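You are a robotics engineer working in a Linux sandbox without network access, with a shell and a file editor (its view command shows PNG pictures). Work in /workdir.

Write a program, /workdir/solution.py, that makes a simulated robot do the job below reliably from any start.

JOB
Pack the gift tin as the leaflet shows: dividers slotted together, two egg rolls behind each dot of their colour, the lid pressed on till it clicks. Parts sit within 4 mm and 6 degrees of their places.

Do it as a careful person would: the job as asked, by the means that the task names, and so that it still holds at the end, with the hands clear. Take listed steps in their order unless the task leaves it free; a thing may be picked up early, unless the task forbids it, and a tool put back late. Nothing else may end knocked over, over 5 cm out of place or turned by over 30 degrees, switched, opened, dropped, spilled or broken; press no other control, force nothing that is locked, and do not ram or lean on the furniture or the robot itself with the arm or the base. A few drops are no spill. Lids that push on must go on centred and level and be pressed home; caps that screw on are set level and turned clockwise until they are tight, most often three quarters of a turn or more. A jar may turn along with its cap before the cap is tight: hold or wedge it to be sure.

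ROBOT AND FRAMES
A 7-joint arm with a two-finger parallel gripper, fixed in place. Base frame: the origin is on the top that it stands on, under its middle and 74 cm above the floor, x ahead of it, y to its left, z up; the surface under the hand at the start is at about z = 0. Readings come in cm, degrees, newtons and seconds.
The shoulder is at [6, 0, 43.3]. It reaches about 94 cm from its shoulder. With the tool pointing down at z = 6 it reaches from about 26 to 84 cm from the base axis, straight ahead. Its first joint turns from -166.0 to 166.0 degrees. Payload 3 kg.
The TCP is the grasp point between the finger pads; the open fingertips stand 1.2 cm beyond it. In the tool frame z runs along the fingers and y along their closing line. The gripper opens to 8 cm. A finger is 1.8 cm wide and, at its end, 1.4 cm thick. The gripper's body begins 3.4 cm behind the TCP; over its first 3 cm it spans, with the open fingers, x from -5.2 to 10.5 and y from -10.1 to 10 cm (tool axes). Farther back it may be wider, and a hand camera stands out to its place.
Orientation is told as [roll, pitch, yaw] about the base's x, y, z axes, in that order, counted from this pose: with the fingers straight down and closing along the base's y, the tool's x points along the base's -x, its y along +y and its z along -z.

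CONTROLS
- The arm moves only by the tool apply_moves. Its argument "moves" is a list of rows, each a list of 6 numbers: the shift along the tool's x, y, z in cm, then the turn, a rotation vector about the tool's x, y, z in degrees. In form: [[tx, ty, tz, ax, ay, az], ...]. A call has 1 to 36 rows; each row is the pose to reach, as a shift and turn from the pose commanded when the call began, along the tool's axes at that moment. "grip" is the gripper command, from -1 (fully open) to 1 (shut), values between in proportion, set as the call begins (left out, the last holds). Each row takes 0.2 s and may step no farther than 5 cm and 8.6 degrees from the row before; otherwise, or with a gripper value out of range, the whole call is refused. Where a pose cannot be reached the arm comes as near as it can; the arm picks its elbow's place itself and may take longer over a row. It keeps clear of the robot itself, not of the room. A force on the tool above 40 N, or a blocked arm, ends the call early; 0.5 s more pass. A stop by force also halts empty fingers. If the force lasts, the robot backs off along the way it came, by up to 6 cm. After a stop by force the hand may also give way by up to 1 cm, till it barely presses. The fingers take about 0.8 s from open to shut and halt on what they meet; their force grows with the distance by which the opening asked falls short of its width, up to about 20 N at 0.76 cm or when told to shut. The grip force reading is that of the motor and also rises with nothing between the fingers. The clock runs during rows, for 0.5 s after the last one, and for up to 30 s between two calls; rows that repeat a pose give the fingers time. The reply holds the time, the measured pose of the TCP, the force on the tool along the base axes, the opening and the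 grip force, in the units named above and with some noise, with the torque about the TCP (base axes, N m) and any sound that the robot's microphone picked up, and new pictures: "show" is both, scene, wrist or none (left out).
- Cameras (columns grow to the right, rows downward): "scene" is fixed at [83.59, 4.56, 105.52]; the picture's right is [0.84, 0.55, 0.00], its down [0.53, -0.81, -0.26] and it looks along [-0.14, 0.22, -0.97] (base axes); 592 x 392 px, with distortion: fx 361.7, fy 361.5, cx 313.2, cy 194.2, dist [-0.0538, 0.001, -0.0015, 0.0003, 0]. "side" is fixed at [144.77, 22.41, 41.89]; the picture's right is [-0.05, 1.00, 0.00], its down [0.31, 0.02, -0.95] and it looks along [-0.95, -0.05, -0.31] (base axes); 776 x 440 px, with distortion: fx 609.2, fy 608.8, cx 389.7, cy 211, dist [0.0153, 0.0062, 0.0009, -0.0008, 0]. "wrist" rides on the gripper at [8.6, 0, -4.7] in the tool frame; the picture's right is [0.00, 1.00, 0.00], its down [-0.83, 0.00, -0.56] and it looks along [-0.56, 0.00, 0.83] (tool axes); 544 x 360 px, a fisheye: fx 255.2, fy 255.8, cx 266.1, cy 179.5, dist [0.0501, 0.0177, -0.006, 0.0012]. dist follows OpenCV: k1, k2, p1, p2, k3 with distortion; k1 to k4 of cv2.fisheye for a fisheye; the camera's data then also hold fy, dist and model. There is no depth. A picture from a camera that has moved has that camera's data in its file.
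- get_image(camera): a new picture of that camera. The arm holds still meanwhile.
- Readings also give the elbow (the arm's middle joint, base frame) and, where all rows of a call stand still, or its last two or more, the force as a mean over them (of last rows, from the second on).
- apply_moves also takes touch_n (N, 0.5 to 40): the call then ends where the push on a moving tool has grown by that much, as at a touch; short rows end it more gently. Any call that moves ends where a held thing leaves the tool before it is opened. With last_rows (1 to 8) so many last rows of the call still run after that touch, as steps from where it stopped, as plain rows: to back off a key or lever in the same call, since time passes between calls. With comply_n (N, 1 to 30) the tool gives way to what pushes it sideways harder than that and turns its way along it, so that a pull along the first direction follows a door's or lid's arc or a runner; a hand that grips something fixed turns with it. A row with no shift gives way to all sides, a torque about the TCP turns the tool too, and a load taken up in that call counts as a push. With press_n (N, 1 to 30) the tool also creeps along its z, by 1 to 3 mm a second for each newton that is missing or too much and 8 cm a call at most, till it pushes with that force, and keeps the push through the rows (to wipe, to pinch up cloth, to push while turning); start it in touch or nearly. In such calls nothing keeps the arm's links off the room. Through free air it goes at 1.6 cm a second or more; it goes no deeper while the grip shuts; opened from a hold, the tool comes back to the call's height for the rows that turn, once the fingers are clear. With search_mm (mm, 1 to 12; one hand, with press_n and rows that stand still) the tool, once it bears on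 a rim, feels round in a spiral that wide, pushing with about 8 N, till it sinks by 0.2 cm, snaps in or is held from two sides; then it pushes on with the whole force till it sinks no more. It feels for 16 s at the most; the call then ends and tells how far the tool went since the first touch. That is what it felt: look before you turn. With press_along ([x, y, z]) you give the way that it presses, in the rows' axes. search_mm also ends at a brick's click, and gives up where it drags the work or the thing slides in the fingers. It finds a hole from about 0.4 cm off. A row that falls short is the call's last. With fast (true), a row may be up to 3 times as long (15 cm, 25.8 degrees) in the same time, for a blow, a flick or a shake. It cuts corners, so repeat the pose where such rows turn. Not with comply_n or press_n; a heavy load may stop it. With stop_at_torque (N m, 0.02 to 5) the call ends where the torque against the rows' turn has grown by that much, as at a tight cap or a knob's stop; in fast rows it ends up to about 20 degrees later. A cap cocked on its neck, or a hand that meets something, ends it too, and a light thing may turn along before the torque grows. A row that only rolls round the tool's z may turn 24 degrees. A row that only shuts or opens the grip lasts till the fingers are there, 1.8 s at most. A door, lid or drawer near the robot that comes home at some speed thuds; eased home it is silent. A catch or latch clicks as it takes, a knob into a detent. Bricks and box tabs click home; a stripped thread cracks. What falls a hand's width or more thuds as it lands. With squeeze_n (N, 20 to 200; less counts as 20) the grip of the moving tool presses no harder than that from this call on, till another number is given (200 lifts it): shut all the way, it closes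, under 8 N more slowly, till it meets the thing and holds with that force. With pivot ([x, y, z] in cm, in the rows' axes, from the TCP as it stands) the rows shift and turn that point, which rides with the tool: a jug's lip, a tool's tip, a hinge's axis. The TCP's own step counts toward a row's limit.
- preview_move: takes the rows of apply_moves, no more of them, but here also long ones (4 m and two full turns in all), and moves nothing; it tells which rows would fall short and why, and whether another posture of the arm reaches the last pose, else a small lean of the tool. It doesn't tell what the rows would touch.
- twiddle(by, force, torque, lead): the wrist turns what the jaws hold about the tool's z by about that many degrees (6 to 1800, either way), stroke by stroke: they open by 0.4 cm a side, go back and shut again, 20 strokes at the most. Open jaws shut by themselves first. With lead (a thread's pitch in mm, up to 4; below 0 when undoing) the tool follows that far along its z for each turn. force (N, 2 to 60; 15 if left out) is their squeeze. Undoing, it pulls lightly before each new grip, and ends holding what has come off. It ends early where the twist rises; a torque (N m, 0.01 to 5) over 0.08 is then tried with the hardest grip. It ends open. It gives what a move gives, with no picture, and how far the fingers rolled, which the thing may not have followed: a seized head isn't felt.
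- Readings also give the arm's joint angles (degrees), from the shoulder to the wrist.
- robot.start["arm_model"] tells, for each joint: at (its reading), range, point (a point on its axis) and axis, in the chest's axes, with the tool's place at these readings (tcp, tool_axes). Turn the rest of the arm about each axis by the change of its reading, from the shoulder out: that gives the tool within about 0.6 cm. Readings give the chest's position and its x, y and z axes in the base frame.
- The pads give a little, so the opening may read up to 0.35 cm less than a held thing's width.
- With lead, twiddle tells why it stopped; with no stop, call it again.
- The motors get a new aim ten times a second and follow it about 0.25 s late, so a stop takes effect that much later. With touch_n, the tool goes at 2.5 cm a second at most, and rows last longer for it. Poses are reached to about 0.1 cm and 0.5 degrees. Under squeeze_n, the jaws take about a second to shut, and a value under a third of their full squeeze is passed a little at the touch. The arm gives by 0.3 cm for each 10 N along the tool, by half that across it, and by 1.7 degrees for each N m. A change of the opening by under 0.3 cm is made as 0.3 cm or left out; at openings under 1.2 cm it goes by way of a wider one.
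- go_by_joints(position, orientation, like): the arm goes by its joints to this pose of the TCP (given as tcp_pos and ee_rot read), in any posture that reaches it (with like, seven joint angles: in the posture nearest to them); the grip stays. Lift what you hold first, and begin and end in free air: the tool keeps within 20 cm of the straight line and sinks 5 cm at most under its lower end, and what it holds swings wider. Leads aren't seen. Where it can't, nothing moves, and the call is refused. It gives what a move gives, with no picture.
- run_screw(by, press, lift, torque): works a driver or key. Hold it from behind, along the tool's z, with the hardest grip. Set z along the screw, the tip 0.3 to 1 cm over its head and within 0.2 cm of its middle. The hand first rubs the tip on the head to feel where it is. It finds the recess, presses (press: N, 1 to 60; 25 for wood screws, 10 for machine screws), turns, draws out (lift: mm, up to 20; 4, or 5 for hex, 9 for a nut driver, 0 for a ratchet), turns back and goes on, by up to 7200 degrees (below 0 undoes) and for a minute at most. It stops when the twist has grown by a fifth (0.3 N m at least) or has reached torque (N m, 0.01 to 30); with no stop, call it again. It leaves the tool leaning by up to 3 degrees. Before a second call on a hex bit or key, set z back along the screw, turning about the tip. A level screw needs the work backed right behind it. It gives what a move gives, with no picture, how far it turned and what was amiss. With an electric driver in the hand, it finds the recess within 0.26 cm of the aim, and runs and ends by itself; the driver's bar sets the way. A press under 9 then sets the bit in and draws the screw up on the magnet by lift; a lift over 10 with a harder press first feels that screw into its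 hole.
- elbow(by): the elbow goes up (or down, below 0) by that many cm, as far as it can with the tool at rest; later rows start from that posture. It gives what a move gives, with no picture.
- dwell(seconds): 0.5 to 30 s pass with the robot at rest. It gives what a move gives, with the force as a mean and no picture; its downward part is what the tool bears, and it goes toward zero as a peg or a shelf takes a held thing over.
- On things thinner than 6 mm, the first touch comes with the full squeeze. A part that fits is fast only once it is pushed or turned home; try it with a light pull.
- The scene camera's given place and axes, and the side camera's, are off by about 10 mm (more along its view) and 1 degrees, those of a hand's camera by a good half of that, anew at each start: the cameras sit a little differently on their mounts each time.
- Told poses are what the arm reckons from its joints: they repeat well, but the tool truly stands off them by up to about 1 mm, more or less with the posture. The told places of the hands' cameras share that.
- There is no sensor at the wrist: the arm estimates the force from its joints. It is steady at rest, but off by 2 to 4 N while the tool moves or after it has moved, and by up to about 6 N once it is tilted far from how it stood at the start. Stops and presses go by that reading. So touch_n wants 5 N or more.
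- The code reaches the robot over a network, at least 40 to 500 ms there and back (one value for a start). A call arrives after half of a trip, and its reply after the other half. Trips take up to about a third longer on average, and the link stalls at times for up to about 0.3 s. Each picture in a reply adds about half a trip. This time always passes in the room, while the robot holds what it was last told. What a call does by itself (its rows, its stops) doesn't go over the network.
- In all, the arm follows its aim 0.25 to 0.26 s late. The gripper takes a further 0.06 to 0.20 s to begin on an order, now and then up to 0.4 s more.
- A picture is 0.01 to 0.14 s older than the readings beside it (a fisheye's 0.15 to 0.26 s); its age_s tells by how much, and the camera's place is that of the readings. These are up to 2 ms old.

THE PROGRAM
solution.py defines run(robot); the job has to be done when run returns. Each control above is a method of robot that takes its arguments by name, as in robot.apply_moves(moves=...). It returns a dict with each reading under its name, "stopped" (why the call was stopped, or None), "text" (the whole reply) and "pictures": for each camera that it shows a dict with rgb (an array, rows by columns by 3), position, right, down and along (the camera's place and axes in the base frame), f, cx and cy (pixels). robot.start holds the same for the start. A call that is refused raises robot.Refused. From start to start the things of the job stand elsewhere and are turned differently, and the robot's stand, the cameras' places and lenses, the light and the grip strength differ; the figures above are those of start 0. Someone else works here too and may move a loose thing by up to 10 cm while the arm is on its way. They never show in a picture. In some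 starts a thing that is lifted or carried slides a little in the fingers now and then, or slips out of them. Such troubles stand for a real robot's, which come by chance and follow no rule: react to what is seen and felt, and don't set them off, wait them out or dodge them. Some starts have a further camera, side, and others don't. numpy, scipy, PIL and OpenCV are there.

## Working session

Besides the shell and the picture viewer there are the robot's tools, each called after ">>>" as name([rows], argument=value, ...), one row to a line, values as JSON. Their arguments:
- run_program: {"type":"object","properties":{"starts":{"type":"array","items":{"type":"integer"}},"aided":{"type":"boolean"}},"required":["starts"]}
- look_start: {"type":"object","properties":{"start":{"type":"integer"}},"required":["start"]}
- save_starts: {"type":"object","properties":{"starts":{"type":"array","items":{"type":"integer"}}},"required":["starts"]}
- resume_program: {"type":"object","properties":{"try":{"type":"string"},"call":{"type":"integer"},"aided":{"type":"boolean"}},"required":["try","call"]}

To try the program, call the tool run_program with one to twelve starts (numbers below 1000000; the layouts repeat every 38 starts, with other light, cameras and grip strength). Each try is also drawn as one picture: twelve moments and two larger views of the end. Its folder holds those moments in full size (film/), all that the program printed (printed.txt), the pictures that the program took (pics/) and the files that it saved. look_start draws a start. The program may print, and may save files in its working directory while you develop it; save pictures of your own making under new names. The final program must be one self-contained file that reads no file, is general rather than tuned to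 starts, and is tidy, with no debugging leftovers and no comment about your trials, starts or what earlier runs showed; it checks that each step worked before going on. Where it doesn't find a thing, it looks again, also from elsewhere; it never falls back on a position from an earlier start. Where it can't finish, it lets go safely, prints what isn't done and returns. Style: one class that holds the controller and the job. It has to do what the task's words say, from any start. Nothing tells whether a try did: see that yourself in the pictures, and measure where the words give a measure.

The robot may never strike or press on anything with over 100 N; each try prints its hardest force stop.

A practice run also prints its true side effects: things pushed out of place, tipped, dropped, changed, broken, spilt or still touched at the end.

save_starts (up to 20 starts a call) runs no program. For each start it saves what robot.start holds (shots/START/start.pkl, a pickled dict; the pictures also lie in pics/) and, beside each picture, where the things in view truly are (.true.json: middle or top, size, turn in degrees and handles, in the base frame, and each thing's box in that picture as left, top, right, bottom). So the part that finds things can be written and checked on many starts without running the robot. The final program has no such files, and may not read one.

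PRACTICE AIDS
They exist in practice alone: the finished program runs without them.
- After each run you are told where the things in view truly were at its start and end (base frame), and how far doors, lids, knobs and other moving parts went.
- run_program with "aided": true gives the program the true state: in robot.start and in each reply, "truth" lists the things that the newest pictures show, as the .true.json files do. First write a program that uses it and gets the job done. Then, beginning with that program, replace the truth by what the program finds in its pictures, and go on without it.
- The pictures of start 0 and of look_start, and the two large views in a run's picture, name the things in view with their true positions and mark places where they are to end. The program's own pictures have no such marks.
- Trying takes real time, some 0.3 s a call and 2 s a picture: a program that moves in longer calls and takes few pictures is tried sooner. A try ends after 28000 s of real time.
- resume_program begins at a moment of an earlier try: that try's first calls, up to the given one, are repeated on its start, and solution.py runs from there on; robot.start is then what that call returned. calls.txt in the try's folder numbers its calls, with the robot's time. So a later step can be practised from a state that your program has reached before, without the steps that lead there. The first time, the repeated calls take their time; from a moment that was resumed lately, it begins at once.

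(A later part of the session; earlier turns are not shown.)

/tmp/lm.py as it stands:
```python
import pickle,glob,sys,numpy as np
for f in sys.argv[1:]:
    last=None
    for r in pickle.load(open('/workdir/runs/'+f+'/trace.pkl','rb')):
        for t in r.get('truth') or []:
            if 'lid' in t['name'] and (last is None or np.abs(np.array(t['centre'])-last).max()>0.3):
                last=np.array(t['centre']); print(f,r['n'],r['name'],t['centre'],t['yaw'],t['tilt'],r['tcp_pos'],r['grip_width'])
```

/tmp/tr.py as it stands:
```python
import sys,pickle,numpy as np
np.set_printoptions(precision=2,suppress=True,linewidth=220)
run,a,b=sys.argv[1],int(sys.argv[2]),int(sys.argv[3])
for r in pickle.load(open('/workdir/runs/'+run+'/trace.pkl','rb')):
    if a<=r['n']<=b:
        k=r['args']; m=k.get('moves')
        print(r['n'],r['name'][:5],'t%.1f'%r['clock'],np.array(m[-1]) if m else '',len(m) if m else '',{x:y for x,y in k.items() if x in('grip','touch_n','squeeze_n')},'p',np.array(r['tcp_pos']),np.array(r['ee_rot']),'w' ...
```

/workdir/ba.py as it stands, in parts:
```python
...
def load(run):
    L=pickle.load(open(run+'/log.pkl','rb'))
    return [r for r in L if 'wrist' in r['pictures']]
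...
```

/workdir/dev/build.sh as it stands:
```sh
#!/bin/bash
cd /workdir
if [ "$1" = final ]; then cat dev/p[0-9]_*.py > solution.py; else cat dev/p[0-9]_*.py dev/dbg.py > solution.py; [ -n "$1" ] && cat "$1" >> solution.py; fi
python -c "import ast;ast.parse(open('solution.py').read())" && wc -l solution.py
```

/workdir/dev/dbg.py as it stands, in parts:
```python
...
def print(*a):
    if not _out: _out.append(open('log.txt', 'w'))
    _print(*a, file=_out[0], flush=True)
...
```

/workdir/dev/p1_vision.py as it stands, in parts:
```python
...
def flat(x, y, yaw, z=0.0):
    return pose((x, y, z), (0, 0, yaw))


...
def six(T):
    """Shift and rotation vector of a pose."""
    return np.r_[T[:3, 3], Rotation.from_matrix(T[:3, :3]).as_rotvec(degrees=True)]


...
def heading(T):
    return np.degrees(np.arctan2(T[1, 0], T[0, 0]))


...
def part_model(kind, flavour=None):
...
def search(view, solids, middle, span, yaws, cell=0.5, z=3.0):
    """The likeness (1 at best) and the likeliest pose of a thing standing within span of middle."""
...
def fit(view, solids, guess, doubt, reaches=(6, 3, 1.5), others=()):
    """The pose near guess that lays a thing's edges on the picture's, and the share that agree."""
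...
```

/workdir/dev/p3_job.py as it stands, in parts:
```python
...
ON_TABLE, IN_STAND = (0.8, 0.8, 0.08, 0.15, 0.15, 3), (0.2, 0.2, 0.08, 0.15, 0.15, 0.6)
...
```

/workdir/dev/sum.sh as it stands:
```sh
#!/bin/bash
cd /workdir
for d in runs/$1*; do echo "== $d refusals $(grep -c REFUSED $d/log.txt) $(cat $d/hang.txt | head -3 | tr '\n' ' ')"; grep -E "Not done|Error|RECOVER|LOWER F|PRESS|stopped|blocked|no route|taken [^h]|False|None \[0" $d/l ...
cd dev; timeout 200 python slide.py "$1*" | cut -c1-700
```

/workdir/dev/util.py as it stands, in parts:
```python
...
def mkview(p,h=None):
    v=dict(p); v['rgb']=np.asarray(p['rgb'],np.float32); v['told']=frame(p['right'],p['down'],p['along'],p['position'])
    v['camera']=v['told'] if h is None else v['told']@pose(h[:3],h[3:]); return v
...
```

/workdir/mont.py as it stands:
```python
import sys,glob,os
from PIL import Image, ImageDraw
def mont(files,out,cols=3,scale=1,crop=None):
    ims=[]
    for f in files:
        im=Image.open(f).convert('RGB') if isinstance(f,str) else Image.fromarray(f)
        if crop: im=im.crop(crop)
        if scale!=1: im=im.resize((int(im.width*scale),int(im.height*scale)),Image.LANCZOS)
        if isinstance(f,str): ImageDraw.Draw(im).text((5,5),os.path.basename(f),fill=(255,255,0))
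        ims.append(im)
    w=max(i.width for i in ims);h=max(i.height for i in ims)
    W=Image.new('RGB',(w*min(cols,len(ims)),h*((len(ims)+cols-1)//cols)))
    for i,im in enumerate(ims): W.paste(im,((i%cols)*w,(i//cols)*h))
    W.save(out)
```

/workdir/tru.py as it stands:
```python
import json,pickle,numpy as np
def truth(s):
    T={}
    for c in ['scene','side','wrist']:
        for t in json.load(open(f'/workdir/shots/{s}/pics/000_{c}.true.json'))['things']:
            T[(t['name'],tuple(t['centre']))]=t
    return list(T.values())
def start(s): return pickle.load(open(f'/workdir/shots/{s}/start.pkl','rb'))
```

View /workdir/v/ov.png

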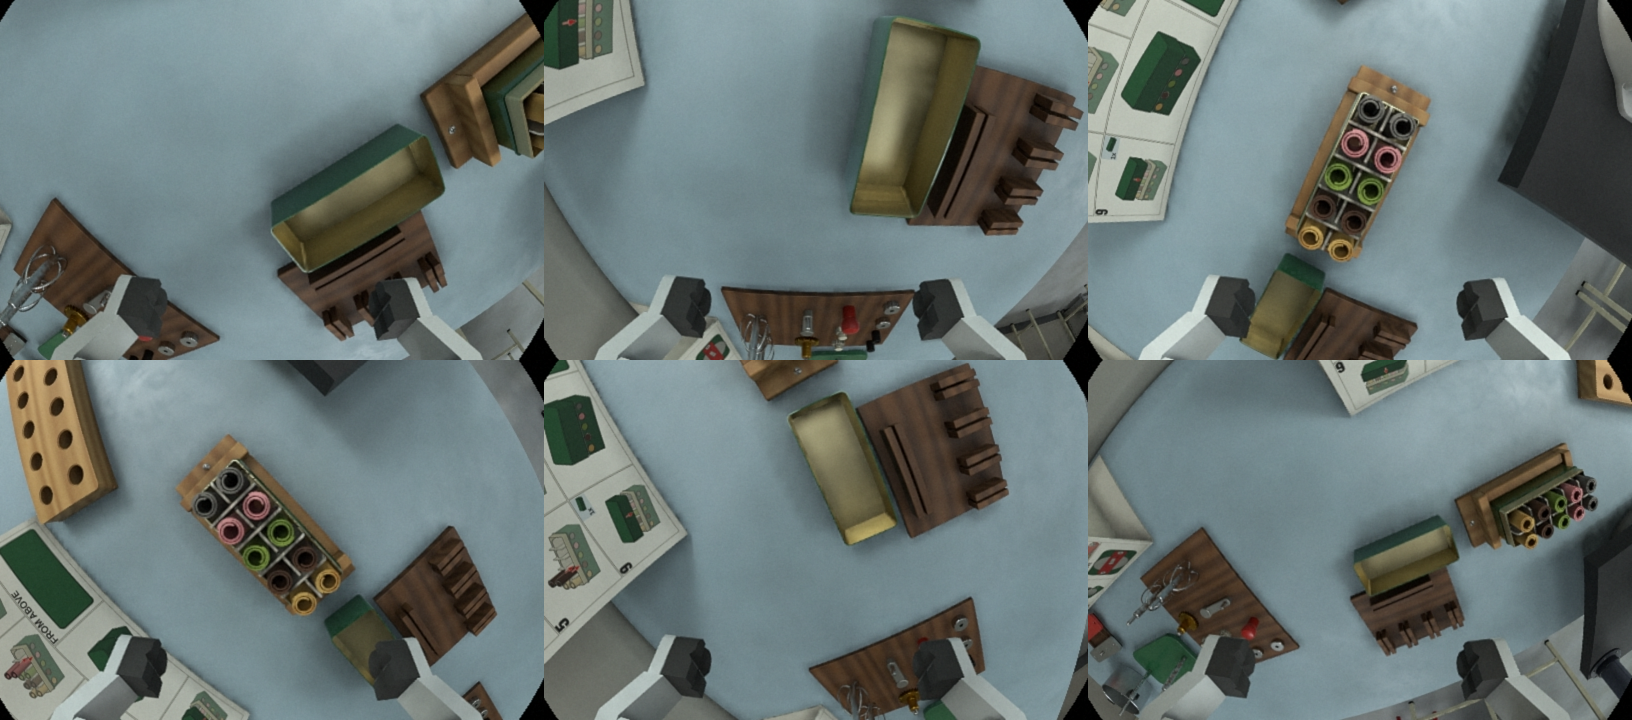

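```bash
cd /workdir; dev/build.sh
```

```text
1411 solution.py
```

>>> run_program(starts=[111,112,113,114,116,117,118,119,120,121,122,123], aided=true)

```text
start 111: the program ran to its end; ended at 801 s after 475 calls; force stops 0; side effects: none; picture: runs/038_start111/film.png
truly, at the start (base frame, cm): long divider middle [25.5, 58.2, 5.1], turned -96.0 degrees; short divider middle [17.7, 65.4, 5.1], turned -6.0 degrees; short divider middle [17.3, 61.2, 5.1], turned -6.0 degrees; short divider middle [16.8, 57.0, 5.1], turned -6.0 degrees; short divider middle [16.4, 52.8, 5.1], turned -6.0 degrees; plain egg roll middle [31.7, 8.9, 5.1], turned -176.0 degrees; plain egg roll middle [26.0, 13.1, 5.1], turned -129.0 degrees; cocoa egg roll middle [26.9, -0.7, 5.1], turned -82.0 degrees; cocoa egg roll middle [31.1, 18.0, 5.1], turned -35.0 degrees; green tea egg roll middle [25.7, 17.7, 5.1], turned 12.0 degrees; green tea egg roll middle [32.0, 4.3, 5.1], turned 59.0 degrees; strawberry egg roll middle [26.3, 8.5, 5.1], turned 106.0 degrees; strawberry egg roll middle [32.3, -0.3, 5.1], turned 153.0 degrees; black sesame egg roll middle [31.4, 13.5, 5.1], turned -160.0 degrees; black sesame egg roll middle [26.6, 3.9, 5.1], turned -113.0 degrees; gift tin lid middle [38.4, 51.0, 2.2], turned -102.0 degrees
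truly, at the end (base frame, cm): long divider middle [26.8, 37.0, 5.4], turned -90.0 degrees; short divider middle [26.9, 41.0, 5.4], turned -1.0 degrees; short divider middle [26.8, 38.3, 5.4], turned 0.0 degrees; short divider middle [26.8, 35.7, 5.4], turned -1.0 degrees; short divider middle [26.8, 33.1, 5.4], turned -1.0 degrees; plain egg roll middle [28.1, 42.3, 5.8], turned -120.0 degrees; plain egg roll middle [25.5, 42.4, 5.8], turned -88.0 degrees; cocoa egg roll middle [25.5, 39.8, 5.8], turned 16.0 degrees; cocoa egg roll middle [28.1, 39.7, 5.8], turned -10.0 degrees; green tea egg roll middle [25.5, 37.0, 5.8], turned 22.0 degrees; green tea egg roll middle [28.1, 36.9, 5.8], turned 115.0 degrees; strawberry egg roll middle [25.5, 34.4, 5.8], turned 147.0 degrees; strawberry egg roll middle [28.1, 34.3, 5.8], turned -151.0 degrees; black sesame egg roll middle [28.0, 31.7, 5.8], turned -150.0 degrees; black sesame egg roll middle [25.5, 31.8, 5.8], turned -88.0 degrees; gift tin lid middle [26.8, 37.0, 8.5], turned -90.0 degrees

start 112: the program ran to its end; ended at 820 s after 480 calls; force stops 0; side effects: none; picture: runs/038_start112/film.png
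truly, at the start (base frame, cm): long divider middle [28.0, 62.7, 5.1], turned -72.0 degrees; short divider middle [18.0, 66.1, 5.1], turned 18.0 degrees; short divider middle [19.2, 62.2, 5.1], turned 18.0 degrees; short divider middle [20.5, 58.2, 5.1], turned 18.0 degrees; short divider middle [21.8, 54.2, 5.1], turned 18.0 degrees; plain egg roll middle [36.6, 6.2, 5.1], turned 166.0 degrees; plain egg roll middle [32.5, 12.0, 5.1], turned -147.0 degrees; cocoa egg roll middle [29.2, -1.4, 5.1], turned -100.0 degrees; cocoa egg roll middle [38.9, 15.1, 5.1], turned -53.0 degrees; green tea egg roll middle [33.6, 16.4, 5.1], turned -6.0 degrees; green tea egg roll middle [35.5, 1.7, 5.1], turned 41.0 degrees; strawberry egg roll middle [31.4, 7.5, 5.1], turned 88.0 degrees; strawberry egg roll middle [34.4, -2.7, 5.1], turned 135.0 degrees; black sesame egg roll middle [37.7, 10.6, 5.1], turned -178.0 degrees; black sesame egg roll middle [30.3, 3.0, 5.1], turned -131.0 degrees; gift tin lid middle [42.5, 53.6, 2.2], turned -87.0 degrees
truly, at the end (base frame, cm): long divider middle [26.9, 37.1, 5.4], turned -90.0 degrees; short divider middle [26.8, 41.1, 5.4], turned 0.0 degrees; short divider middle [26.9, 38.4, 5.4], turned 0.0 degrees; short divider middle [26.9, 35.8, 5.4], turned 0.0 degrees; short divider middle [26.9, 33.1, 5.4], turned 1.0 degrees; plain egg roll middle [28.1, 42.2, 5.8], turned -180.0 degrees; plain egg roll middle [25.5, 42.4, 5.8], turned -103.0 degrees; cocoa egg roll middle [25.6, 39.7, 5.8], turned -11.0 degrees; cocoa egg roll middle [28.1, 39.7, 5.8], turned -39.0 degrees; green tea egg roll middle [25.5, 37.1, 5.8], turned 8.0 degrees; green tea egg roll middle [28.1, 37.1, 5.8], turned 88.0 degrees; strawberry egg roll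 middle [25.5, 34.3, 5.8], turned 87.0 degrees; strawberry egg roll middle [28.1, 34.4, 5.8], turned 180.0 degrees; black sesame egg roll middle [28.1, 31.7, 5.8], turned -150.0 degrees; black sesame egg roll middle [25.6, 31.8, 5.8], turned -90.0 degrees; gift tin lid middle [26.9, 37.1, 8.5], turned -90.0 degrees

start 113: the program ran to its end; ended at 756 s after 492 calls; force stops 0; side effects: none; picture: runs/038_start113/film.png
truly, at the start (base frame, cm): long divider middle [25.2, 28.8, 5.1], turned 3.0 degrees; short divider middle [19.3, 20.0, 5.1], turned 93.0 degrees; short divider middle [23.5, 20.2, 5.1], turned 93.0 degrees; short divider middle [27.7, 20.4, 5.1], turned 93.0 degrees; short divider middle [31.9, 20.6, 5.1], turned 93.0 degrees; plain egg roll middle [77.5, 25.3, 5.1], turned -58.0 degrees; plain egg roll middle [76.5, 18.2, 5.1], turned -11.0 degrees; cocoa egg roll middle [88.2, 25.6, 5.1], turned 36.0 degrees; cocoa egg roll middle [69.7, 20.3, 5.1], turned 83.0 degrees; green tea egg roll middle [72.6, 15.8, 5.1], turned 130.0 degrees; green tea egg roll middle [81.4, 27.7, 5.1], turned 177.0 degrees; strawberry egg roll middle [80.4, 20.7, 5.1], turned -136.0 degrees; strawberry egg roll middle [85.3, 30.2, 5.1], turned -89.0 degrees; black sesame egg roll middle [73.6, 22.8, 5.1], turned -42.0 degrees; black sesame egg roll middle [84.3, 23.2, 5.1], turned 5.0 degrees; gift tin lid middle [24.2, 37.9, 2.2], turned 0.0 degrees
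truly, at the end (base frame, cm): long divider middle [48.1, 21.8, 5.4], turned 0.0 degrees; short divider middle [52.1, 21.9, 5.4], turned 90.0 degrees; short divider middle [49.4, 21.9, 5.4], turned 90.0 degrees; short divider middle [46.7, 21.9, 5.4], turned 91.0 degrees; short divider middle [44.1, 21.9, 5.4], turned 89.0 degrees; plain egg roll middle [42.7, 20.7, 5.8], turned -105.0 degrees; plain egg roll middle [42.7, 23.2, 5.8], turned 75.0 degrees; cocoa egg roll middle [45.4, 23.2, 5.8], turned -104.0 degrees; cocoa egg roll middle [45.3, 20.7, 5.8], turned 79.0 degrees; green tea egg roll middle [48.1, 23.1, 5.8], turned -170.0 degrees; green tea egg roll middle [48.1, 20.7, 5.8], turned 114.0 degrees; strawberry egg roll middle [50.7, 23.1, 5.8], turned -152.0 degrees; strawberry egg roll middle [50.7, 20.7, 5.8], turned 149.0 degrees; black sesame egg roll middle [53.2, 20.6, 5.8], turned -75.0 degrees; black sesame egg roll middle [53.3, 23.1, 5.8], turned -74.0 degrees; gift tin lid middle [48.1, 21.9, 8.4], turned 0.0 degrees

start 114: the program ran to its end; ended at 731 s after 475 calls; force stops 0; side effects: none; picture: runs/038_start114/film.png
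truly, at the start (base frame, cm): long divider middle [33.8, 22.7, 5.1], turned -33.0 degrees; short divider middle [23.9, 19.1, 5.1], turned 57.0 degrees; short divider middle [27.4, 16.8, 5.1], turned 57.0 degrees; short divider middle [30.9, 14.4, 5.1], turned 57.0 degrees; short divider middle [34.4, 12.1, 5.1], turned 57.0 degrees; plain egg roll middle [81.6, 27.1, 5.1], turned -124.0 degrees; plain egg roll middle [74.8, 25.1, 5.1], turned -77.0 degrees; cocoa egg roll middle [86.3, 17.5, 5.1], turned -30.0 degrees; cocoa egg roll middle [73.9, 32.1, 5.1], turned 17.0 degrees; green tea egg roll middle [70.9, 27.6, 5.1], turned 64.0 degrees; green tea egg roll middle [85.4, 24.5, 5.1], turned 111.0 degrees; strawberry egg roll middle [78.6, 22.6, 5.1], turned 158.0 degrees; strawberry egg roll middle [89.2, 22.0, 5.1], turned -155.0 degrees; black sesame egg roll middle [77.7, 29.6, 5.1], turned -108.0 degrees; black sesame egg roll middle [82.4, 20.0, 5.1], turned -61.0 degrees; gift tin lid middle [25.5, 36.0, 2.2], turned 0.0 degrees
truly, at the end (base frame, cm): long divider middle [53.1, 26.8, 5.4], turned 0.0 degrees; short divider middle [57.2, 26.8, 5.4], turned 90.0 degrees; short divider middle [54.5, 26.8, 5.4], turned 91.0 degrees; short divider middle [51.8, 26.8, 5.4], turned 89.0 degrees; short divider middle [49.1, 26.8, 5.4], turned 90.0 degrees; plain egg roll middle [47.8, 28.0, 5.8], turned -180.0 degrees; plain egg roll middle [47.7, 25.5, 5.8], turned -89.0 degrees; cocoa egg roll middle [50.4, 25.5, 5.8], turned -116.0 degrees; cocoa egg roll middle [50.4, 28.1, 5.8], turned -23.0 degrees; green tea egg roll middle [53.0, 25.4, 5.8], turned 38.0 degrees; green tea egg roll middle [53.0, 28.1, 5.8], turned 60.0 degrees; strawberry egg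 roll middle [55.7, 25.5, 5.8], turned 148.0 degrees; strawberry egg roll middle [55.7, 28.1, 5.8], turned 120.0 degrees; black sesame egg roll middle [58.4, 28.1, 5.8], turned -59.0 degrees; black sesame egg roll middle [58.3, 25.5, 5.8], turned -88.0 degrees; gift tin lid middle [53.1, 26.8, 8.5], turned 0.0 degrees

start 116: the program ran to its end; ended at 770 s after 486 calls; force stops 0; side effects: none; picture: runs/038_start116/film.png
truly, at the start (base frame, cm): long divider middle [22.3, 25.7, 5.1], turned 9.0 degrees; short divider middle [17.3, 16.3, 5.1], turned 99.0 degrees; short divider middle [21.5, 16.9, 5.1], turned 99.0 degrees; short divider middle [25.6, 17.6, 5.1], turned 99.0 degrees; short divider middle [29.8, 18.2, 5.1], turned 99.0 degrees; plain egg roll middle [74.1, 33.9, 5.1], turned -108.0 degrees; plain egg roll middle [68.0, 30.2, 5.1], turned -61.0 degrees; cocoa egg roll middle [81.1, 25.9, 5.1], turned -14.0 degrees; cocoa egg roll middle [65.4, 36.8, 5.1], turned 33.0 degrees; green tea egg roll middle [63.6, 31.7, 5.1], turned 80.0 degrees; green tea egg roll middle [78.4, 32.4, 5.1], turned 127.0 degrees; strawberry egg roll middle [72.4, 28.8, 5.1], turned 174.0 degrees; strawberry egg roll middle [82.8, 31.0, 5.1], turned -139.0 degrees; black sesame egg roll middle [69.7, 35.3, 5.1], turned -92.0 degrees; black sesame egg roll middle [76.7, 27.3, 5.1], turned -45.0 degrees; gift tin lid middle [21.0, 39.8, 2.2], turned 4.0 degrees
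truly, at the end (base frame, cm): long divider middle [43.0, 26.8, 5.4], turned 0.0 degrees; short divider middle [47.1, 26.8, 5.4], turned 89.0 degrees; short divider middle [44.4, 26.8, 5.4], turned 90.0 degrees; short divider middle [41.7, 26.7, 5.4], turned 90.0 degrees; short divider middle [39.0, 26.8, 5.4], turned 90.0 degrees; plain egg roll middle [37.7, 28.1, 5.8], turned -45.0 degrees; plain egg roll middle [37.7, 25.5, 5.8], turned 2.0 degrees; cocoa egg roll middle [40.3, 25.5, 5.8], turned -104.0 degrees; cocoa egg roll middle [40.4, 28.0, 5.8], turned 94.0 degrees; green tea egg roll middle [43.0, 25.5, 5.8], turned 128.0 degrees; green tea egg roll middle [43.0, 28.0, 5.8], turned 70.0 degrees; strawberry egg roll middle [45.6, 25.4, 5.8], turned -123.0 degrees; strawberry egg roll middle [45.6, 28.1, 5.8], turned 134.0 degrees; black sesame egg roll middle [48.2, 28.1, 5.8], turned -120.0 degrees; black sesame egg roll middle [48.2, 25.4, 5.8], turned -87.0 degrees; gift tin lid middle [28.9, 36.3, 2.2], turned 6.0 degrees

start 117: the program ran to its end; ended at 774 s after 466 calls; force stops 0; side effects: none; picture: runs/038_start117/film.png
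truly, at the start (base frame, cm): long divider middle [36.0, 21.6, 5.1], turned -32.0 degrees; short divider middle [26.1, 17.7, 5.1], turned 58.0 degrees; short divider middle [29.7, 15.5, 5.1], turned 58.0 degrees; short divider middle [33.3, 13.3, 5.1], turned 58.0 degrees; short divider middle [36.8, 11.1, 5.1], turned 58.0 degrees; plain egg roll middle [80.0, 28.4, 5.1], turned -106.0 degrees; plain egg roll middle [74.2, 24.5, 5.1], turned -59.0 degrees; cocoa egg roll middle [87.5, 20.8, 5.1], turned -12.0 degrees; cocoa egg roll middle [71.2, 30.9, 5.1], turned 35.0 degrees; green tea egg roll middle [69.7, 25.7, 5.1], turned 82.0 degrees; green tea egg roll middle [84.5, 27.2, 5.1], turned 129.0 degrees; strawberry egg roll middle [78.6, 23.2, 5.1], turned 176.0 degrees; strawberry egg roll middle [88.9, 26.0, 5.1], turned -137.0 degrees; black sesame egg roll middle [75.6, 29.7, 5.1], turned -90.0 degrees; black sesame egg roll middle [83.0, 22.0, 5.1], turned -43.0 degrees; gift tin lid middle [31.2, 41.5, 2.2], turned 8.0 degrees
truly, at the end (base frame, cm): long divider middle [53.1, 26.8, 5.4], turned 0.0 degrees; short divider middle [57.0, 26.8, 5.4], turned 90.0 degrees; short divider middle [54.4, 26.9, 5.4], turned 90.0 degrees; short divider middle [51.8, 26.8, 5.4], turned 89.0 degrees; short divider middle [49.1, 26.9, 5.4], turned 90.0 degrees; plain egg roll middle [47.7, 28.2, 5.8], turned -150.0 degrees; plain egg roll middle [47.7, 25.6, 5.8], turned 2.0 degrees; cocoa egg roll middle [50.4, 25.6, 5.8], turned -116.0 degrees; cocoa egg roll middle [50.4, 28.1, 5.8], turned 6.0 degrees; green tea egg roll middle [53.0, 25.5, 5.8], turned 128.0 degrees; green tea egg roll middle [53.0, 28.2, 5.8], turned 87.0 degrees; strawberry egg roll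 middle [55.7, 25.6, 5.8], turned 147.0 degrees; strawberry egg roll middle [55.6, 28.2, 5.8], turned 119.0 degrees; black sesame egg roll middle [58.3, 28.2, 5.8], turned -135.0 degrees; black sesame egg roll middle [58.3, 25.5, 5.8], turned -87.0 degrees; gift tin lid middle [53.1, 26.9, 8.5], turned 0.0 degrees

start 118: the program ran to its end; ended at 801 s after 483 calls; force stops 0; side effects: none; picture: runs/038_start118/film.png
truly, at the start (base frame, cm): long divider middle [64.4, 22.6, 5.1], turned -143.0 degrees; short divider middle [64.4, 33.2, 5.1], turned -53.0 degrees; short divider middle [61.0, 30.7, 5.1], turned -53.0 degrees; short divider middle [57.6, 28.2, 5.1], turned -53.0 degrees; short divider middle [54.3, 25.7, 5.1], turned -53.0 degrees; plain egg roll middle [30.5, -19.4, 5.1], turned 144.0 degrees; plain egg roll middle [28.8, -12.5, 5.1], turned -169.0 degrees; cocoa egg roll middle [20.7, -23.6, 5.1], turned -122.0 degrees; cocoa egg roll middle [35.9, -12.0, 5.1], turned -75.0 degrees; green tea egg roll middle [31.6, -8.8, 5.1], turned -28.0 degrees; green tea egg roll middle [27.8, -23.1, 5.1], turned 19.0 degrees; strawberry egg roll middle [26.1, -16.2, 5.1], turned 66.0 degrees; strawberry egg roll middle [25.0, -26.8, 5.1], turned 113.0 degrees; black sesame egg roll middle [33.2, -15.7, 5.1], turned 160.0 degrees; black sesame egg roll middle [23.4, -19.9, 5.1], turned -153.0 degrees; gift tin lid middle [71.9, 16.1, 2.2], turned -131.0 degrees
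truly, at the end (base frame, cm): long divider middle [45.2, 7.3, 5.4], turned -135.0 degrees; short divider middle [47.9, 10.1, 5.4], turned -45.0 degrees; short divider middle [46.1, 8.2, 5.4], turned -45.0 degrees; short divider middle [44.3, 6.4, 5.4], turned -45.0 degrees; short divider middle [42.4, 4.4, 5.4], turned -44.0 degrees; plain egg roll middle [49.9, 10.1, 5.8], turned 150.0 degrees; plain egg roll middle [47.9, 11.9, 5.8], turned -104.0 degrees; cocoa egg roll middle [46.2, 10.1, 5.8], turned -56.0 degrees; cocoa egg roll middle [48.0, 8.2, 5.8], turned -38.0 degrees; green tea egg roll middle [44.3, 8.2, 5.8], turned -22.0 degrees; green tea egg roll middle [46.1, 6.3, 5.8], turned 44.0 degrees; strawberry egg roll middle [42.4, 6.3, 5.8], turned 102.0 degrees; strawberry egg roll middle [44.2, 4.4, 5.8], turned 165.0 degrees; black sesame egg roll middle [42.3, 2.5, 5.8], turned -164.0 degrees; black sesame egg roll middle [40.5, 4.3, 5.8], turned -88.0 degrees; gift tin lid middle [45.2, 7.3, 8.4], turned -135.0 degrees

start 119: the program ran to its end; ended at 934 s after 492 calls; force stops 0; side effects: none; picture: runs/038_start119/film.png
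truly, at the start (base frame, cm): long divider middle [24.7, 18.9, 5.1], turned 25.0 degrees; short divider middle [22.7, 8.5, 5.1], turned 115.0 degrees; short divider middle [26.4, 10.3, 5.1], turned 115.0 degrees; short divider middle [30.2, 12.1, 5.1], turned 115.0 degrees; short divider middle [34.0, 13.9, 5.1], turned 115.0 degrees; plain egg roll middle [73.9, 21.2, 5.1], turned -103.0 degrees; plain egg roll middle [68.2, 17.0, 5.1], turned -56.0 degrees; cocoa egg roll middle [81.7, 13.8, 5.1], turned -9.0 degrees; cocoa egg roll middle [65.0, 23.3, 5.1], turned 38.0 degrees; green tea egg roll middle [63.7, 18.0, 5.1], turned 85.0 degrees; green tea egg roll middle [78.4, 20.1, 5.1], turned 132.0 degrees; strawberry egg roll middle [72.7, 15.9, 5.1], turned 179.0 degrees; strawberry egg roll middle [82.9, 19.1, 5.1], turned -134.0 degrees; black sesame egg roll middle [69.4, 22.2, 5.1], turned -87.0 degrees; black sesame egg roll middle [77.2, 14.9, 5.1], turned -40.0 degrees; gift tin lid middle [22.4, 39.9, 2.2], turned 6.0 degrees
truly, at the end (base frame, cm): long divider middle [48.0, 21.8, 5.4], turned 0.0 degrees; short divider middle [52.0, 21.8, 5.4], turned -90.0 degrees; short divider middle [49.3, 21.8, 5.4], turned -90.0 degrees; short divider middle [46.7, 21.8, 5.4], turned 90.0 degrees; short divider middle [44.1, 21.9, 5.4], turned -91.0 degrees; plain egg roll middle [42.7, 23.1, 5.8], turned -30.0 degrees; plain egg roll middle [42.7, 20.6, 5.8], turned 1.0 degrees; cocoa egg roll middle [45.3, 20.5, 5.8], turned -43.0 degrees; cocoa egg roll middle [45.4, 23.1, 5.8], turned 81.0 degrees; green tea egg roll middle [48.0, 20.5, 5.8], turned 68.0 degrees; green tea egg roll middle [48.0, 23.1, 5.8], turned -170.0 degrees; strawberry egg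 roll middle [50.7, 20.6, 5.8], turned 147.0 degrees; strawberry egg roll middle [50.7, 23.1, 5.8], turned -180.0 degrees; black sesame egg roll middle [53.3, 23.1, 5.8], turned -104.0 degrees; black sesame egg roll middle [53.4, 20.5, 5.8], turned 17.0 degrees; gift tin lid middle [48.0, 21.9, 8.5], turned 0.0 degrees

start 120: the program ran to its end; ended at 721 s after 479 calls; force stops 0; side effects: none; picture: runs/038_start120/film.png
truly, at the start (base frame, cm): long divider middle [30.6, 27.4, 5.1], turned -2.0 degrees; short divider middle [24.1, 19.1, 5.1], turned 88.0 degrees; short divider middle [28.3, 19.0, 5.1], turned 88.0 degrees; short divider middle [32.5, 18.9, 5.1], turned 88.0 degrees; short divider middle [36.6, 18.7, 5.1], turned 88.0 degrees; plain egg roll middle [81.6, 24.0, 5.1], turned -110.0 degrees; plain egg roll middle [75.4, 20.5, 5.1], turned -63.0 degrees; cocoa egg roll middle [88.4, 15.8, 5.1], turned -16.0 degrees; cocoa egg roll middle [72.9, 27.2, 5.1], turned 31.0 degrees; green tea egg roll middle [71.1, 22.1, 5.1], turned 78.0 degrees; green tea egg roll middle [85.9, 22.5, 5.1], turned 125.0 degrees; strawberry egg roll middle [79.7, 18.9, 5.1], turned 172.0 degrees; strawberry egg roll middle [90.2, 20.9, 5.1], turned -141.0 degrees; black sesame egg roll middle [77.2, 25.6, 5.1], turned -94.0 degrees; black sesame egg roll middle [84.0, 17.4, 5.1], turned -47.0 degrees; gift tin lid middle [41.2, 40.4, 2.2], turned 6.0 degrees
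truly, at the end (base frame, cm): long divider middle [53.1, 26.9, 5.4], turned 0.0 degrees; short divider middle [57.1, 26.9, 5.4], turned 90.0 degrees; short divider middle [54.4, 26.9, 5.4], turned 90.0 degrees; short divider middle [51.8, 26.9, 5.4], turned 90.0 degrees; short divider middle [49.1, 26.9, 5.4], turned 90.0 degrees; plain egg roll middle [47.8, 28.1, 5.8], turned -150.0 degrees; plain egg roll middle [47.7, 25.4, 5.8], turned -88.0 degrees; cocoa egg roll middle [50.4, 25.6, 5.8], turned -116.0 degrees; cocoa egg roll middle [50.3, 28.1, 5.8], turned 5.0 degrees; green tea egg roll middle [53.0, 25.5, 5.8], turned 128.0 degrees; green tea egg roll middle [53.1, 28.1, 5.8], turned 57.0 degrees; strawberry egg roll middle [55.8, 25.4, 5.8], turned -123.0 degrees; strawberry egg roll middle [55.7, 28.0, 5.8], turned 120.0 degrees; black sesame egg roll middle [58.3, 28.0, 5.8], turned -120.0 degrees; black sesame egg roll middle [58.4, 25.5, 5.8], turned -87.0 degrees; gift tin lid middle [53.1, 26.9, 8.4], turned 0.0 degrees

start 121: the program ran to its end; ended at 784 s after 478 calls; force stops 0; side effects: none; picture: runs/038_start121/film.png
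truly, at the start (base frame, cm): long divider middle [28.0, 33.2, 5.1], turned 5.0 degrees; short divider middle [22.5, 24.1, 5.1], turned 95.0 degrees; short divider middle [26.7, 24.5, 5.1], turned 95.0 degrees; short divider middle [30.9, 24.9, 5.1], turned 95.0 degrees; short divider middle [35.0, 25.3, 5.1], turned 95.0 degrees; plain egg roll middle [80.3, 19.1, 5.1], turned -120.0 degrees; plain egg roll middle [73.7, 16.7, 5.1], turned -73.0 degrees; cocoa egg roll middle [85.6, 9.8, 5.1], turned -26.0 degrees; cocoa egg roll middle [72.4, 23.7, 5.1], turned 21.0 degrees; green tea egg roll middle [69.7, 19.0, 5.1], turned 68.0 degrees; green tea egg roll middle [84.3, 16.8, 5.1], turned 115.0 degrees; strawberry egg roll middle [77.6, 14.4, 5.1], turned 162.0 degrees; strawberry egg roll middle [88.3, 14.5, 5.1], turned -151.0 degrees; black sesame egg roll middle [76.4, 21.4, 5.1], turned -104.0 degrees; black sesame egg roll middle [81.6, 12.1, 5.1], turned -57.0 degrees; gift tin lid middle [30.7, 48.3, 2.2], turned 20.0 degrees
truly, at the end (base frame, cm): long divider middle [53.1, 26.8, 5.4], turned 0.0 degrees; short divider middle [57.1, 26.9, 5.4], turned 90.0 degrees; short divider middle [54.5, 26.9, 5.4], turned 90.0 degrees; short divider middle [51.8, 26.8, 5.4], turned 91.0 degrees; short divider middle [49.1, 26.8, 5.4], turned 90.0 degrees; plain egg roll middle [47.7, 28.1, 5.8], turned -135.0 degrees; plain egg roll middle [47.8, 25.5, 5.8], turned -104.0 degrees; cocoa egg roll middle [50.4, 25.6, 5.8], turned -73.0 degrees; cocoa egg roll middle [50.4, 28.1, 5.8], turned -9.0 degrees; green tea egg roll middle [53.0, 25.5, 5.8], turned 113.0 degrees; green tea egg roll middle [53.1, 28.2, 5.8], turned 72.0 degrees; strawberry egg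 roll middle [55.7, 25.5, 5.8], turned 148.0 degrees; strawberry egg roll middle [55.7, 28.1, 5.8], turned 135.0 degrees; black sesame egg roll middle [58.3, 28.2, 5.8], turned -120.0 degrees; black sesame egg roll middle [58.3, 25.5, 5.8], turned -87.0 degrees; gift tin lid middle [53.1, 26.8, 8.5], turned 0.0 degrees

start 122: the program ran to its end; ended at 815 s after 513 calls; force stops 0; side effects: none; picture: runs/038_start122/film.png
truly, at the start (base frame, cm): long divider middle [28.2, 15.8, 5.1], turned -17.0 degrees; short divider middle [19.7, 9.5, 5.1], turned 73.0 degrees; short divider middle [23.8, 8.3, 5.1], turned 73.0 degrees; short divider middle [27.8, 7.1, 5.1], turned 73.0 degrees; short divider middle [31.8, 5.9, 5.1], turned 73.0 degrees; plain egg roll middle [77.1, 22.5, 5.1], turned -83.0 degrees; plain egg roll middle [73.2, 16.6, 5.1], turned -36.0 degrees; cocoa egg roll middle [86.9, 18.3, 5.1], turned 11.0 degrees; cocoa egg roll middle [68.0, 21.4, 5.1], turned 58.0 degrees; green tea egg roll middle [68.7, 16.0, 5.1], turned 105.0 degrees; green tea egg roll middle [81.7, 23.1, 5.1], turned 152.0 degrees; strawberry egg roll middle [77.8, 17.2, 5.1], turned -161.0 degrees; strawberry egg roll middle [86.3, 23.7, 5.1], turned -114.0 degrees; black sesame egg roll middle [72.6, 22.0, 5.1], turned -67.0 degrees; black sesame egg roll middle [82.4, 17.7, 5.1], turned -20.0 degrees; gift tin lid middle [34.2, 36.0, 2.2], turned 20.0 degrees
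truly, at the end (base frame, cm): long divider middle [48.0, 21.9, 5.4], turned 0.0 degrees; short divider middle [52.0, 21.9, 5.4], turned 90.0 degrees; short divider middle [49.3, 21.9, 5.4], turned 90.0 degrees; short divider middle [46.7, 21.9, 5.4], turned 90.0 degrees; short divider middle [44.1, 21.9, 5.4], turned 90.0 degrees; plain egg roll middle [42.6, 20.6, 5.8], turned -105.0 degrees; plain egg roll middle [42.7, 23.1, 5.8], turned 32.0 degrees; cocoa egg roll middle [45.4, 23.1, 5.8], turned -88.0 degrees; cocoa egg roll middle [45.4, 20.6, 5.8], turned 95.0 degrees; green tea egg roll middle [48.0, 23.1, 5.8], turned 97.0 degrees; green tea egg roll middle [48.0, 20.4, 5.8], turned 85.0 degrees; strawberry egg roll middle [50.7, 23.1, 5.8], turned 177.0 degrees; strawberry egg roll middle [50.6, 20.5, 5.8], turned 134.0 degrees; black sesame egg roll middle [53.2, 20.4, 5.8], turned -105.0 degrees; black sesame egg roll middle [53.3, 23.1, 5.8], turned -75.0 degrees; gift tin lid middle [48.1, 21.9, 8.4], turned 0.0 degrees

start 123: the program ran to its end; ended at 770 s after 498 calls; force stops 0; side effects: none; picture: runs/038_start123/film.png
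truly, at the start (base frame, cm): long divider middle [29.3, 19.2, 5.1], turned 10.0 degrees; short divider middle [24.6, 9.7, 5.1], turned 100.0 degrees; short divider middle [28.8, 10.5, 5.1], turned 100.0 degrees; short divider middle [32.9, 11.2, 5.1], turned 100.0 degrees; short divider middle [37.0, 12.0, 5.1], turned 100.0 degrees; plain egg roll middle [79.4, 20.8, 5.1], turned -122.0 degrees; plain egg roll middle [72.7, 18.6, 5.1], turned -75.0 degrees; cocoa egg roll middle [84.4, 11.4, 5.1], turned -28.0 degrees; cocoa egg roll middle [71.6, 25.6, 5.1], turned 19.0 degrees; green tea egg roll middle [68.7, 21.0, 5.1], turned 66.0 degrees; green tea egg roll middle [83.3, 18.4, 5.1], turned 113.0 degrees; strawberry egg roll middle [76.6, 16.2, 5.1], turned 160.0 degrees; strawberry egg roll middle [87.2, 16.0, 5.1], turned -153.0 degrees; black sesame egg roll middle [75.5, 23.2, 5.1], turned -106.0 degrees; black sesame egg roll middle [80.5, 13.8, 5.1], turned -59.0 degrees; gift tin lid middle [25.2, 41.1, 2.2], turned -26.0 degrees
truly, at the end (base frame, cm): long divider middle [53.0, 26.8, 5.4], turned 0.0 degrees; short divider middle [57.0, 26.8, 5.4], turned 90.0 degrees; short divider middle [54.4, 26.8, 5.4], turned 90.0 degrees; short divider middle [51.7, 26.8, 5.4], turned 90.0 degrees; short divider middle [49.1, 26.8, 5.4], turned 90.0 degrees; plain egg roll middle [47.7, 28.0, 5.8], turned -45.0 degrees; plain egg roll middle [47.7, 25.4, 5.8], turned -102.0 degrees; cocoa egg roll middle [50.4, 25.5, 5.8], turned -70.0 degrees; cocoa egg roll middle [50.4, 28.0, 5.8], turned -9.0 degrees; green tea egg roll middle [53.0, 25.4, 5.8], turned 53.0 degrees; green tea egg roll middle [53.0, 28.1, 5.8], turned 90.0 degrees; strawberry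 egg roll middle [55.6, 25.5, 5.8], turned 147.0 degrees; strawberry egg roll middle [55.6, 28.0, 5.8], turned 165.0 degrees; black sesame egg roll middle [58.2, 28.1, 5.8], turned -134.0 degrees; black sesame egg roll middle [58.3, 25.5, 5.8], turned -87.0 degrees; gift tin lid middle [53.0, 26.8, 8.5], turned 0.0 degrees
```

```bash
cd /workdir; dev/sum.sh 038 2>&1 | cut -c1-200 | grep -v "^038" | head -50; grep -B3 -A30 "TAKE lid" runs/038_start116/log.txt | cut -c1-220 | head -40; python /tmp/lm.py 038_start116; python /tmp/tr.py 038_start116 465 490 | cut -c1-200
```

```text
== runs/038_start111 refusals 0 
  #437 apply t726 [-0.  -0.  -3.5  0.  -0.  -0. ] p[38.48 50.85  6.38] F[-0.7 -0.9  0. ] w4.68/0.0 stopped in row 9: the held thing left the tool; the commanded pose is n
[#441 t732] taken None w 8.0 0.1 tilt -0 [ 0.02 -0.    2.88] [ 54.  36.   3. 114.  -4.  30. -18.]
[#441 t732] RECOVER lid
== runs/038_start112 refusals 0 
== runs/038_start113 refusals 0 
== runs/038_start114 refusals 0 
== runs/038_start116 refusals 0 
  #370 apply t562 [0 0 0 0 0 0] p[82.83 30.92  7.79] F[ 1.8  0.1 -1.2] w1.83/1.5 stopped in row 1: the held thing left the tool; the commanded pose is now the measured on
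[#466 t713] taken lid w 8.0 0.0 tilt 0 [0. 0. 0.] [ 83.  11. -12. 151.   7.  18.  60.]
[#469 t716] track lid  False [0.15, 0.09, 0.08] [ 0.  0.  0.  0.  0. -0.]
[#471 t724] track lid anew False [0.1, 0.02] [ 0.  0.  0.  0.  0. -0.]
[#473 t730] track lid anew False [0.09, 0.06] [ 0.  0.  0.  0.  0. -0.]
[#475 t736] track lid anew False [0.12, 0.03] [ 0.  0.  0.  0.  0. -0.]
[#477 t742] track lid anew False [0.1, 0.07] [ 0.  0.  0.  0.  0. -0.]
[#479 t747] track lid anew False [0.13, 0.04] [ 0.  0.  0.  0.  0. -0.]
[#481 t753] track lid anew False [0.1, 0.06] [ 0.  0.  0.  0.  0. -0.]
== runs/038_start117 refusals 0 
  #39 apply t92 [-0.46  0.03  2.5   0.   -0.   -0.  ] p[53.09 26.7   8.85] F[-1.5  0.5  1.9] w0.12/38.1 stopped in row 6: the force on the tool changed by as much as was 
[#433 t709] taken lid w 7.97 0.0 tilt 0 [0. 0. 0.] [  34.   19.   22.  139.  -18.   24. -116.]
[#436 t712] taken lid w 7.97 0.0 tilt 0 [0. 0. 0.] [  39.   25.   16.  138.  -21.   20. -114.]
== runs/038_start118 refusals 2 
  #473 apply t782 [ 0.01  0.01  0.37  0.   -0.    0.  ] p[45.19  7.19  9.29] F[-0.1  2.5  3.2] w5.88/17.7 stopped in row 2: the force on the tool changed by as much as wa
== runs/038_start119 refusals 0 
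== runs/038_start120 refusals 0 
  #469 apply t703 [-0.02 -0.03  0.3   0.    0.   -0.  ] p[53.19 27.03  9.32] F[-1.6 -0.2  2.3] w5.87/18.5 stopped in row 2: the force on the tool changed by as much as wa
== runs/038_start121 refusals 0 
== runs/038_start122 refusals 2 
  #503 apply t798 [ 0.01 -0.02  0.31  0.   -0.   -0.  ] p[48.08 21.95  9.22] F[-0.8  0.1  1.7] w5.88/22.1 stopped in row 2: the force on the tool changed by as much as wa
== runs/038_start123 refusals 0 
[#457 t694] shows tin True [] c0.70 m0.02 [-0.4 -0.1] true-belief [-0.08  0.01 -0.  ] dyaw 0.0 tilt 0(0.2)
[#459 t698] track lid anew True [0.93] [ 0.01  0.01 -0.01  0.    0.   -0.09]
[#459 t698] leaflet [0.52] [-0.  0. -0. -0.  0. -0.]
[#459 t698] TAKE lid None [21.07 39.78  0.02]
[#463 t704] track lid  True [0.85, 0.61] [-0.06  0.03  0.01  0.    0.   -0.04]
[#466 t713] taken lid w 8.0 0.0 tilt 0 [0. 0. 0.] [ 83.  11. -12. 151.   7.  18.  60.]
[#466 t713] TAKE lid None [21.01 39.81  0.04]
[#469 t716] track lid  False [0.15, 0.09, 0.08] [ 0.  0.  0.  0.  0. -0.]
[#471 t724] track lid anew False [0.1, 0.02] [ 0.  0.  0.  0.  0. -0.]
  #472 posture differs [ 85.  -4.  -8. 144. -32.  52. -50.] [ 73.  -4.   4. 145. -31.  51. -51.]
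[#473 t730] track lid anew False [0.09, 0.06] [ 0.  0.  0.  0.  0. -0.]
[#475 t736] track lid anew False [0.12, 0.03] [ 0.  0.  0.  0.  0. -0.]
[#477 t742] track lid anew False [0.1, 0.07] [ 0.  0.  0.  0.  0. -0.]
[#479 t747] track lid anew False [0.13, 0.04] [ 0.  0.  0.  0.  0. -0.]
  #480 posture differs [ 87.  -4. -10. 144. -32.  52. -50.] [ 74.  -4.   3. 144. -31.  52. -51.]
[#481 t753] track lid anew False [0.1, 0.06] [ 0.  0.  0.  0.  0. -0.]
[#483 t759] track lid anew False [0.12, 0.03] [ 0.  0.  0.  0.  0. -0.]
[#485 t766] track lid anew False [0.1, 0.06] [ 0.  0.  0.  0.  0. -0.]
Not done, as the lid was not found. Still to be packed: lid.
[#486 t770] END
038_start116 2 go_by_joints [21.0, 39.8, 2.2] 4.0 0 [46.58, 22.72, 20.78] 8.0
038_start116 464 apply_moves [28.9, 36.3, 2.2] 6.0 0 [20.9, 39.75, 6.59] 8.0
465 apply t708.4 [0 0 0 0 0 0] 1 {} p [20.9  39.75  6.6 ] [0.  0.1 4.4] w 8.0 0.0 [ 74.  33.  -1. 145.  16.   2.  53.] 
466 apply t713.3 [  0.    -0.01 -11.5    0.     0.     0.  ] 5 {} p [20.98 39.72 18.12] [0.  0.1 4.4] w 8.0 0.0 [ 83.  11. -12. 151.   7.  18.  60.] 
467 go_by t715.3   {} p [21.01 39.83 14.44] [0.  0.  4.5] w 8.0 0.0 [ 77.  18.  -6. 150.   9.  13.  58.] 
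469 apply t716.2 [0 0 0 0 0 0] 1 {} p [21.01 39.81 14.42] [0.  0.1 4.4] w 8.0 0.0 [ 77.  18.  -6. 150.   9.  13.  58.] 
470 go_by t722.7   {} p [21.74 41.06 22.77] [ 0.1 25.  60. ] w 8.0 0.0 [ 58.  14.   9. 131.   1.  60.   7.] 
471 apply t723.6 [0 0 0 0 0 0] 1 {} p [21.74 41.07 22.77] [ 0.1 24.9 59.8] w 8.0 0.0 [ 58.  14.   9. 131.   1.  60.   7.] 
472 go_by t729.1   {} p [20.71 39.97 29.69] [  0.   25.  150.1] w 8.0 0.1 [ 73.  -4.   4. 145. -31.  51. -51.] 
473 apply t730.0 [0 0 0 0 0 0] 1 {} p [20.73 39.97 29.68] [  0.  25. 150.] w 8.0 0.0 [ 73.  -4.   4. 144. -31.  51. -51.] 
474 go_by t735.0   {} p [21.73 41.05 22.76] [ 0.  25.  60.1] w 8.0 0.0 [ 71.  14.  -3. 131.   4.  60.   5.] 
475 apply t735.8 [0 0 0 0 0 0] 1 {} p [21.72 41.05 22.75] [ 0. 25. 60.] w 8.0 0.1 [ 71.  14.  -3. 131.   4.  60.   5.] 
476 go_by t740.7   {} p [20.65 39.98 29.66] [ -0.1  25.1 150.1] w 8.0 0.0 [ 84.  -4.  -7. 144. -32.  52. -50.] 
477 apply t741.5 [0 0 0 0 0 0] 1 {} p [20.66 39.98 29.65] [ -0.1  25.  149.9] w 8.0 0.1 [ 84.  -4.  -7. 144. -32.  52. -50.] 
478 go_by t746.5   {} p [21.76 41.08 22.81] [-0.3 25.  59.8] w 8.0 0.1 [ 72.  14.  -5. 130.   5.  60.   5.] 
479 apply t747.3 [0 0 0 0 0 0] 1 {} p [21.76 41.08 22.82] [-0.3 24.9 60. ] w 8.0 0.0 [ 72.  14.  -5. 130.   5.  60.   4.] 
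480 go_by t752.4   {} p [20.73 39.98 29.68] [  0.3  25.2 150.4] w 8.0 0.0 [ 74.  -4.   3. 144. -31.  52. -51.] 
481 apply t753.4 [0 0 0 0 0 0] 1 {} p [20.75 39.98 29.68] [  0.2  25.2 150.2] w 8.0 0.1 [ 74.  -4.   3. 144. -31.  52. -51.] 
482 go_by t758.5   {} p [21.72 41.07 22.75] [-0.1 25.1 60. ] w 8.0 0.0 [ 71.  14.  -3. 130.   5.  60.   5.] 
483 apply t759.4 [0 0 0 0 0 0] 1 {} p [21.71 41.07 22.77] [-0.1 25.  60.2] w 8.0 0.1 [ 71.  14.  -3. 130.   4.  60.   5.] 
484 go_by t764.9   {} p [20.74 40.01 29.66] [  0.1  24.9 150.5] w 8.0 0.1 [ 86.  -4.  -9. 145. -32.  52. -50.] 
485 apply t765.7 [0 0 0 0 0 0] 1 {} p [20.75 40.01 29.66] [  0.   24.9 150.3] w 8.0 0.1 [ 86.  -4.  -9. 144. -32.  52. -50.] 
486 apply t769.9 [ 3.38  0.   -7.25  0.    0.   -0.  ] 4 {} p [20.7  39.99 37.68] [  0.   24.9 150.3] w 8.0 0.1 [ 86. -12.  -7. 141. -28.  63. -56.] 
```

```bash
cd /workdir/dev; grep -A12 "TAKE lid" ../runs/038_start117/log.txt | cut -c1-200 | head -14; python /tmp/lm.py 038_start117 | head -3; cat > /tmp/ov.py <<'E'
import sys; sys.path.insert(0,'/workdir/dev')
from util import *
ims=[]
for L in pickle.load(open('/workdir/runs/038_start116/log.pkl','rb')):
    if 464<L['n']<478:
        v=mkview(L['pic']); v['camera']=v['told']@L['lens']; ims.append(L['pic']['rgb'])
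        old=L['places']['lid']; M=part_model('lid'); yaws=heading(old)-90+np.arange(0,180,10)
        T=flat(28.9,36.3,6)
        a,R=search(v,M,old[:2,3],12,yaws); b,R2=search(v,M,T[:2,3],1.5,[0,6,12])
        print(L['n'],'wide %.2f'%a,six(R)[[0,1,5]],'true %.2f'%b,six(R2)[[0,1,5]],'fit',fit(v,M,T,ON_TABLE)[1])
ims=ims[:6]; ims+=[0*ims[0]]*(6-len(ims))
cv2.imwrite('/workdir/v/ov.png',np.vstack([np.hstack(ims[:3]),np.hstack(ims[3:])])[...,::-1])
E
python /tmp/ov.py
```

```text
[#426 t694] TAKE lid None [31.31 41.5   0.01]
[#430 t700] track lid  True [0.87, 0.58] [ 0.06  0.01  0.03  0.    0.   -0.05]
[#433 t709] taken lid w 7.97 0.0 tilt 0 [0. 0. 0.] [  34.   19.   22.  139.  -18.   24. -116.]
[#433 t709] TAKE lid None [31.37 41.52  0.04]
[#436 t712] track lid  True [0.88, 0.55] [-8.3  -1.35 -0.01  0.    0.    0.59]
[#436 t712] taken lid w 7.97 0.0 tilt 0 [0. 0. 0.] [  39.   25.   16.  138.  -21.   20. -114.]
[#436 t712] TAKE lid None [23.34 39.02  0.03]
[#439 t717] track lid  True [0.87, 0.58] [-0.03 -0.01  0.02  0.    0.   -0.02]
[#447 t735] taken hand w 5.89 18.9 tilt 0 [-0.01 -0.    2.88] [  50.   18.   13.  149.  -18.   13. -109.]
[#451 t740] track tin  True [0.4] [ 0.02  0.   -0.02  0.    0.03  0.02]
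[#451 t740] in_hand [0.85, 0.63] [ 0.11 -0.02 -0.11 -0.11  0.06 -0.07] | before true-belief [-0.1   0.05 -0.16] dyaw 0.1 tilt 1(0.5) | after true-belief [-0.21  0.07 -0.06] dyaw 0.2 tilt 1(0.6)
  #457 apply t757 [0 0 0 0 0 0] p[53.02 26.76  9.21] F[-0.3  1.4  1.6] w7.97/0.1  snap 
[#462 t765] track tin  True [0.75] [-0.1   0.08  0.1  -0.04 -0.06 -0.21]
[#465 t773] press True z 11.82 true-belief [-0.03  0.11 -0.07] dyaw 0.2 tilt 0(0.4)
038_start117 2 go_by_joints [31.2, 41.5, 2.2] 8.0 0 [41.39, 12.87, 46.89] 8.0
038_start117 431 apply_moves [23.2, 39.0, 2.2] 9.0 0 [31.27, 41.5, 6.56] 7.97
038_start117 446 apply_moves [23.2, 39.0, 5.6] 9.0 0 [23.24, 38.98, 6.5] 5.89
465 wide 0.33 [ 21.51  33.81 -25.61] true 0.14 [26.9 34.3  0. ] fit 0.6739130434782609
469 wide 0.32 [31.51 52.31 44.39] true 0.13 [27.9 34.3  0. ] fit 0.8210023866348448
471 wide 0.37 [27.51 48.81 64.39] true 0.32 [27.9 37.3  0. ] fit 0.7433628318584071
473 wide 0.33 [ 31.51  49.31 -35.61] true 0.28 [26.9 37.3  0. ] fit 0.810077519379845
475 wide 0.37 [27.51 48.81 64.39] true 0.33 [27.9 37.3  0. ] fit 0.7419354838709677
477 wide 0.33 [ 31.51  49.31 -35.61] true 0.27 [26.9 37.3  0. ] fit 0.810077519379845
```

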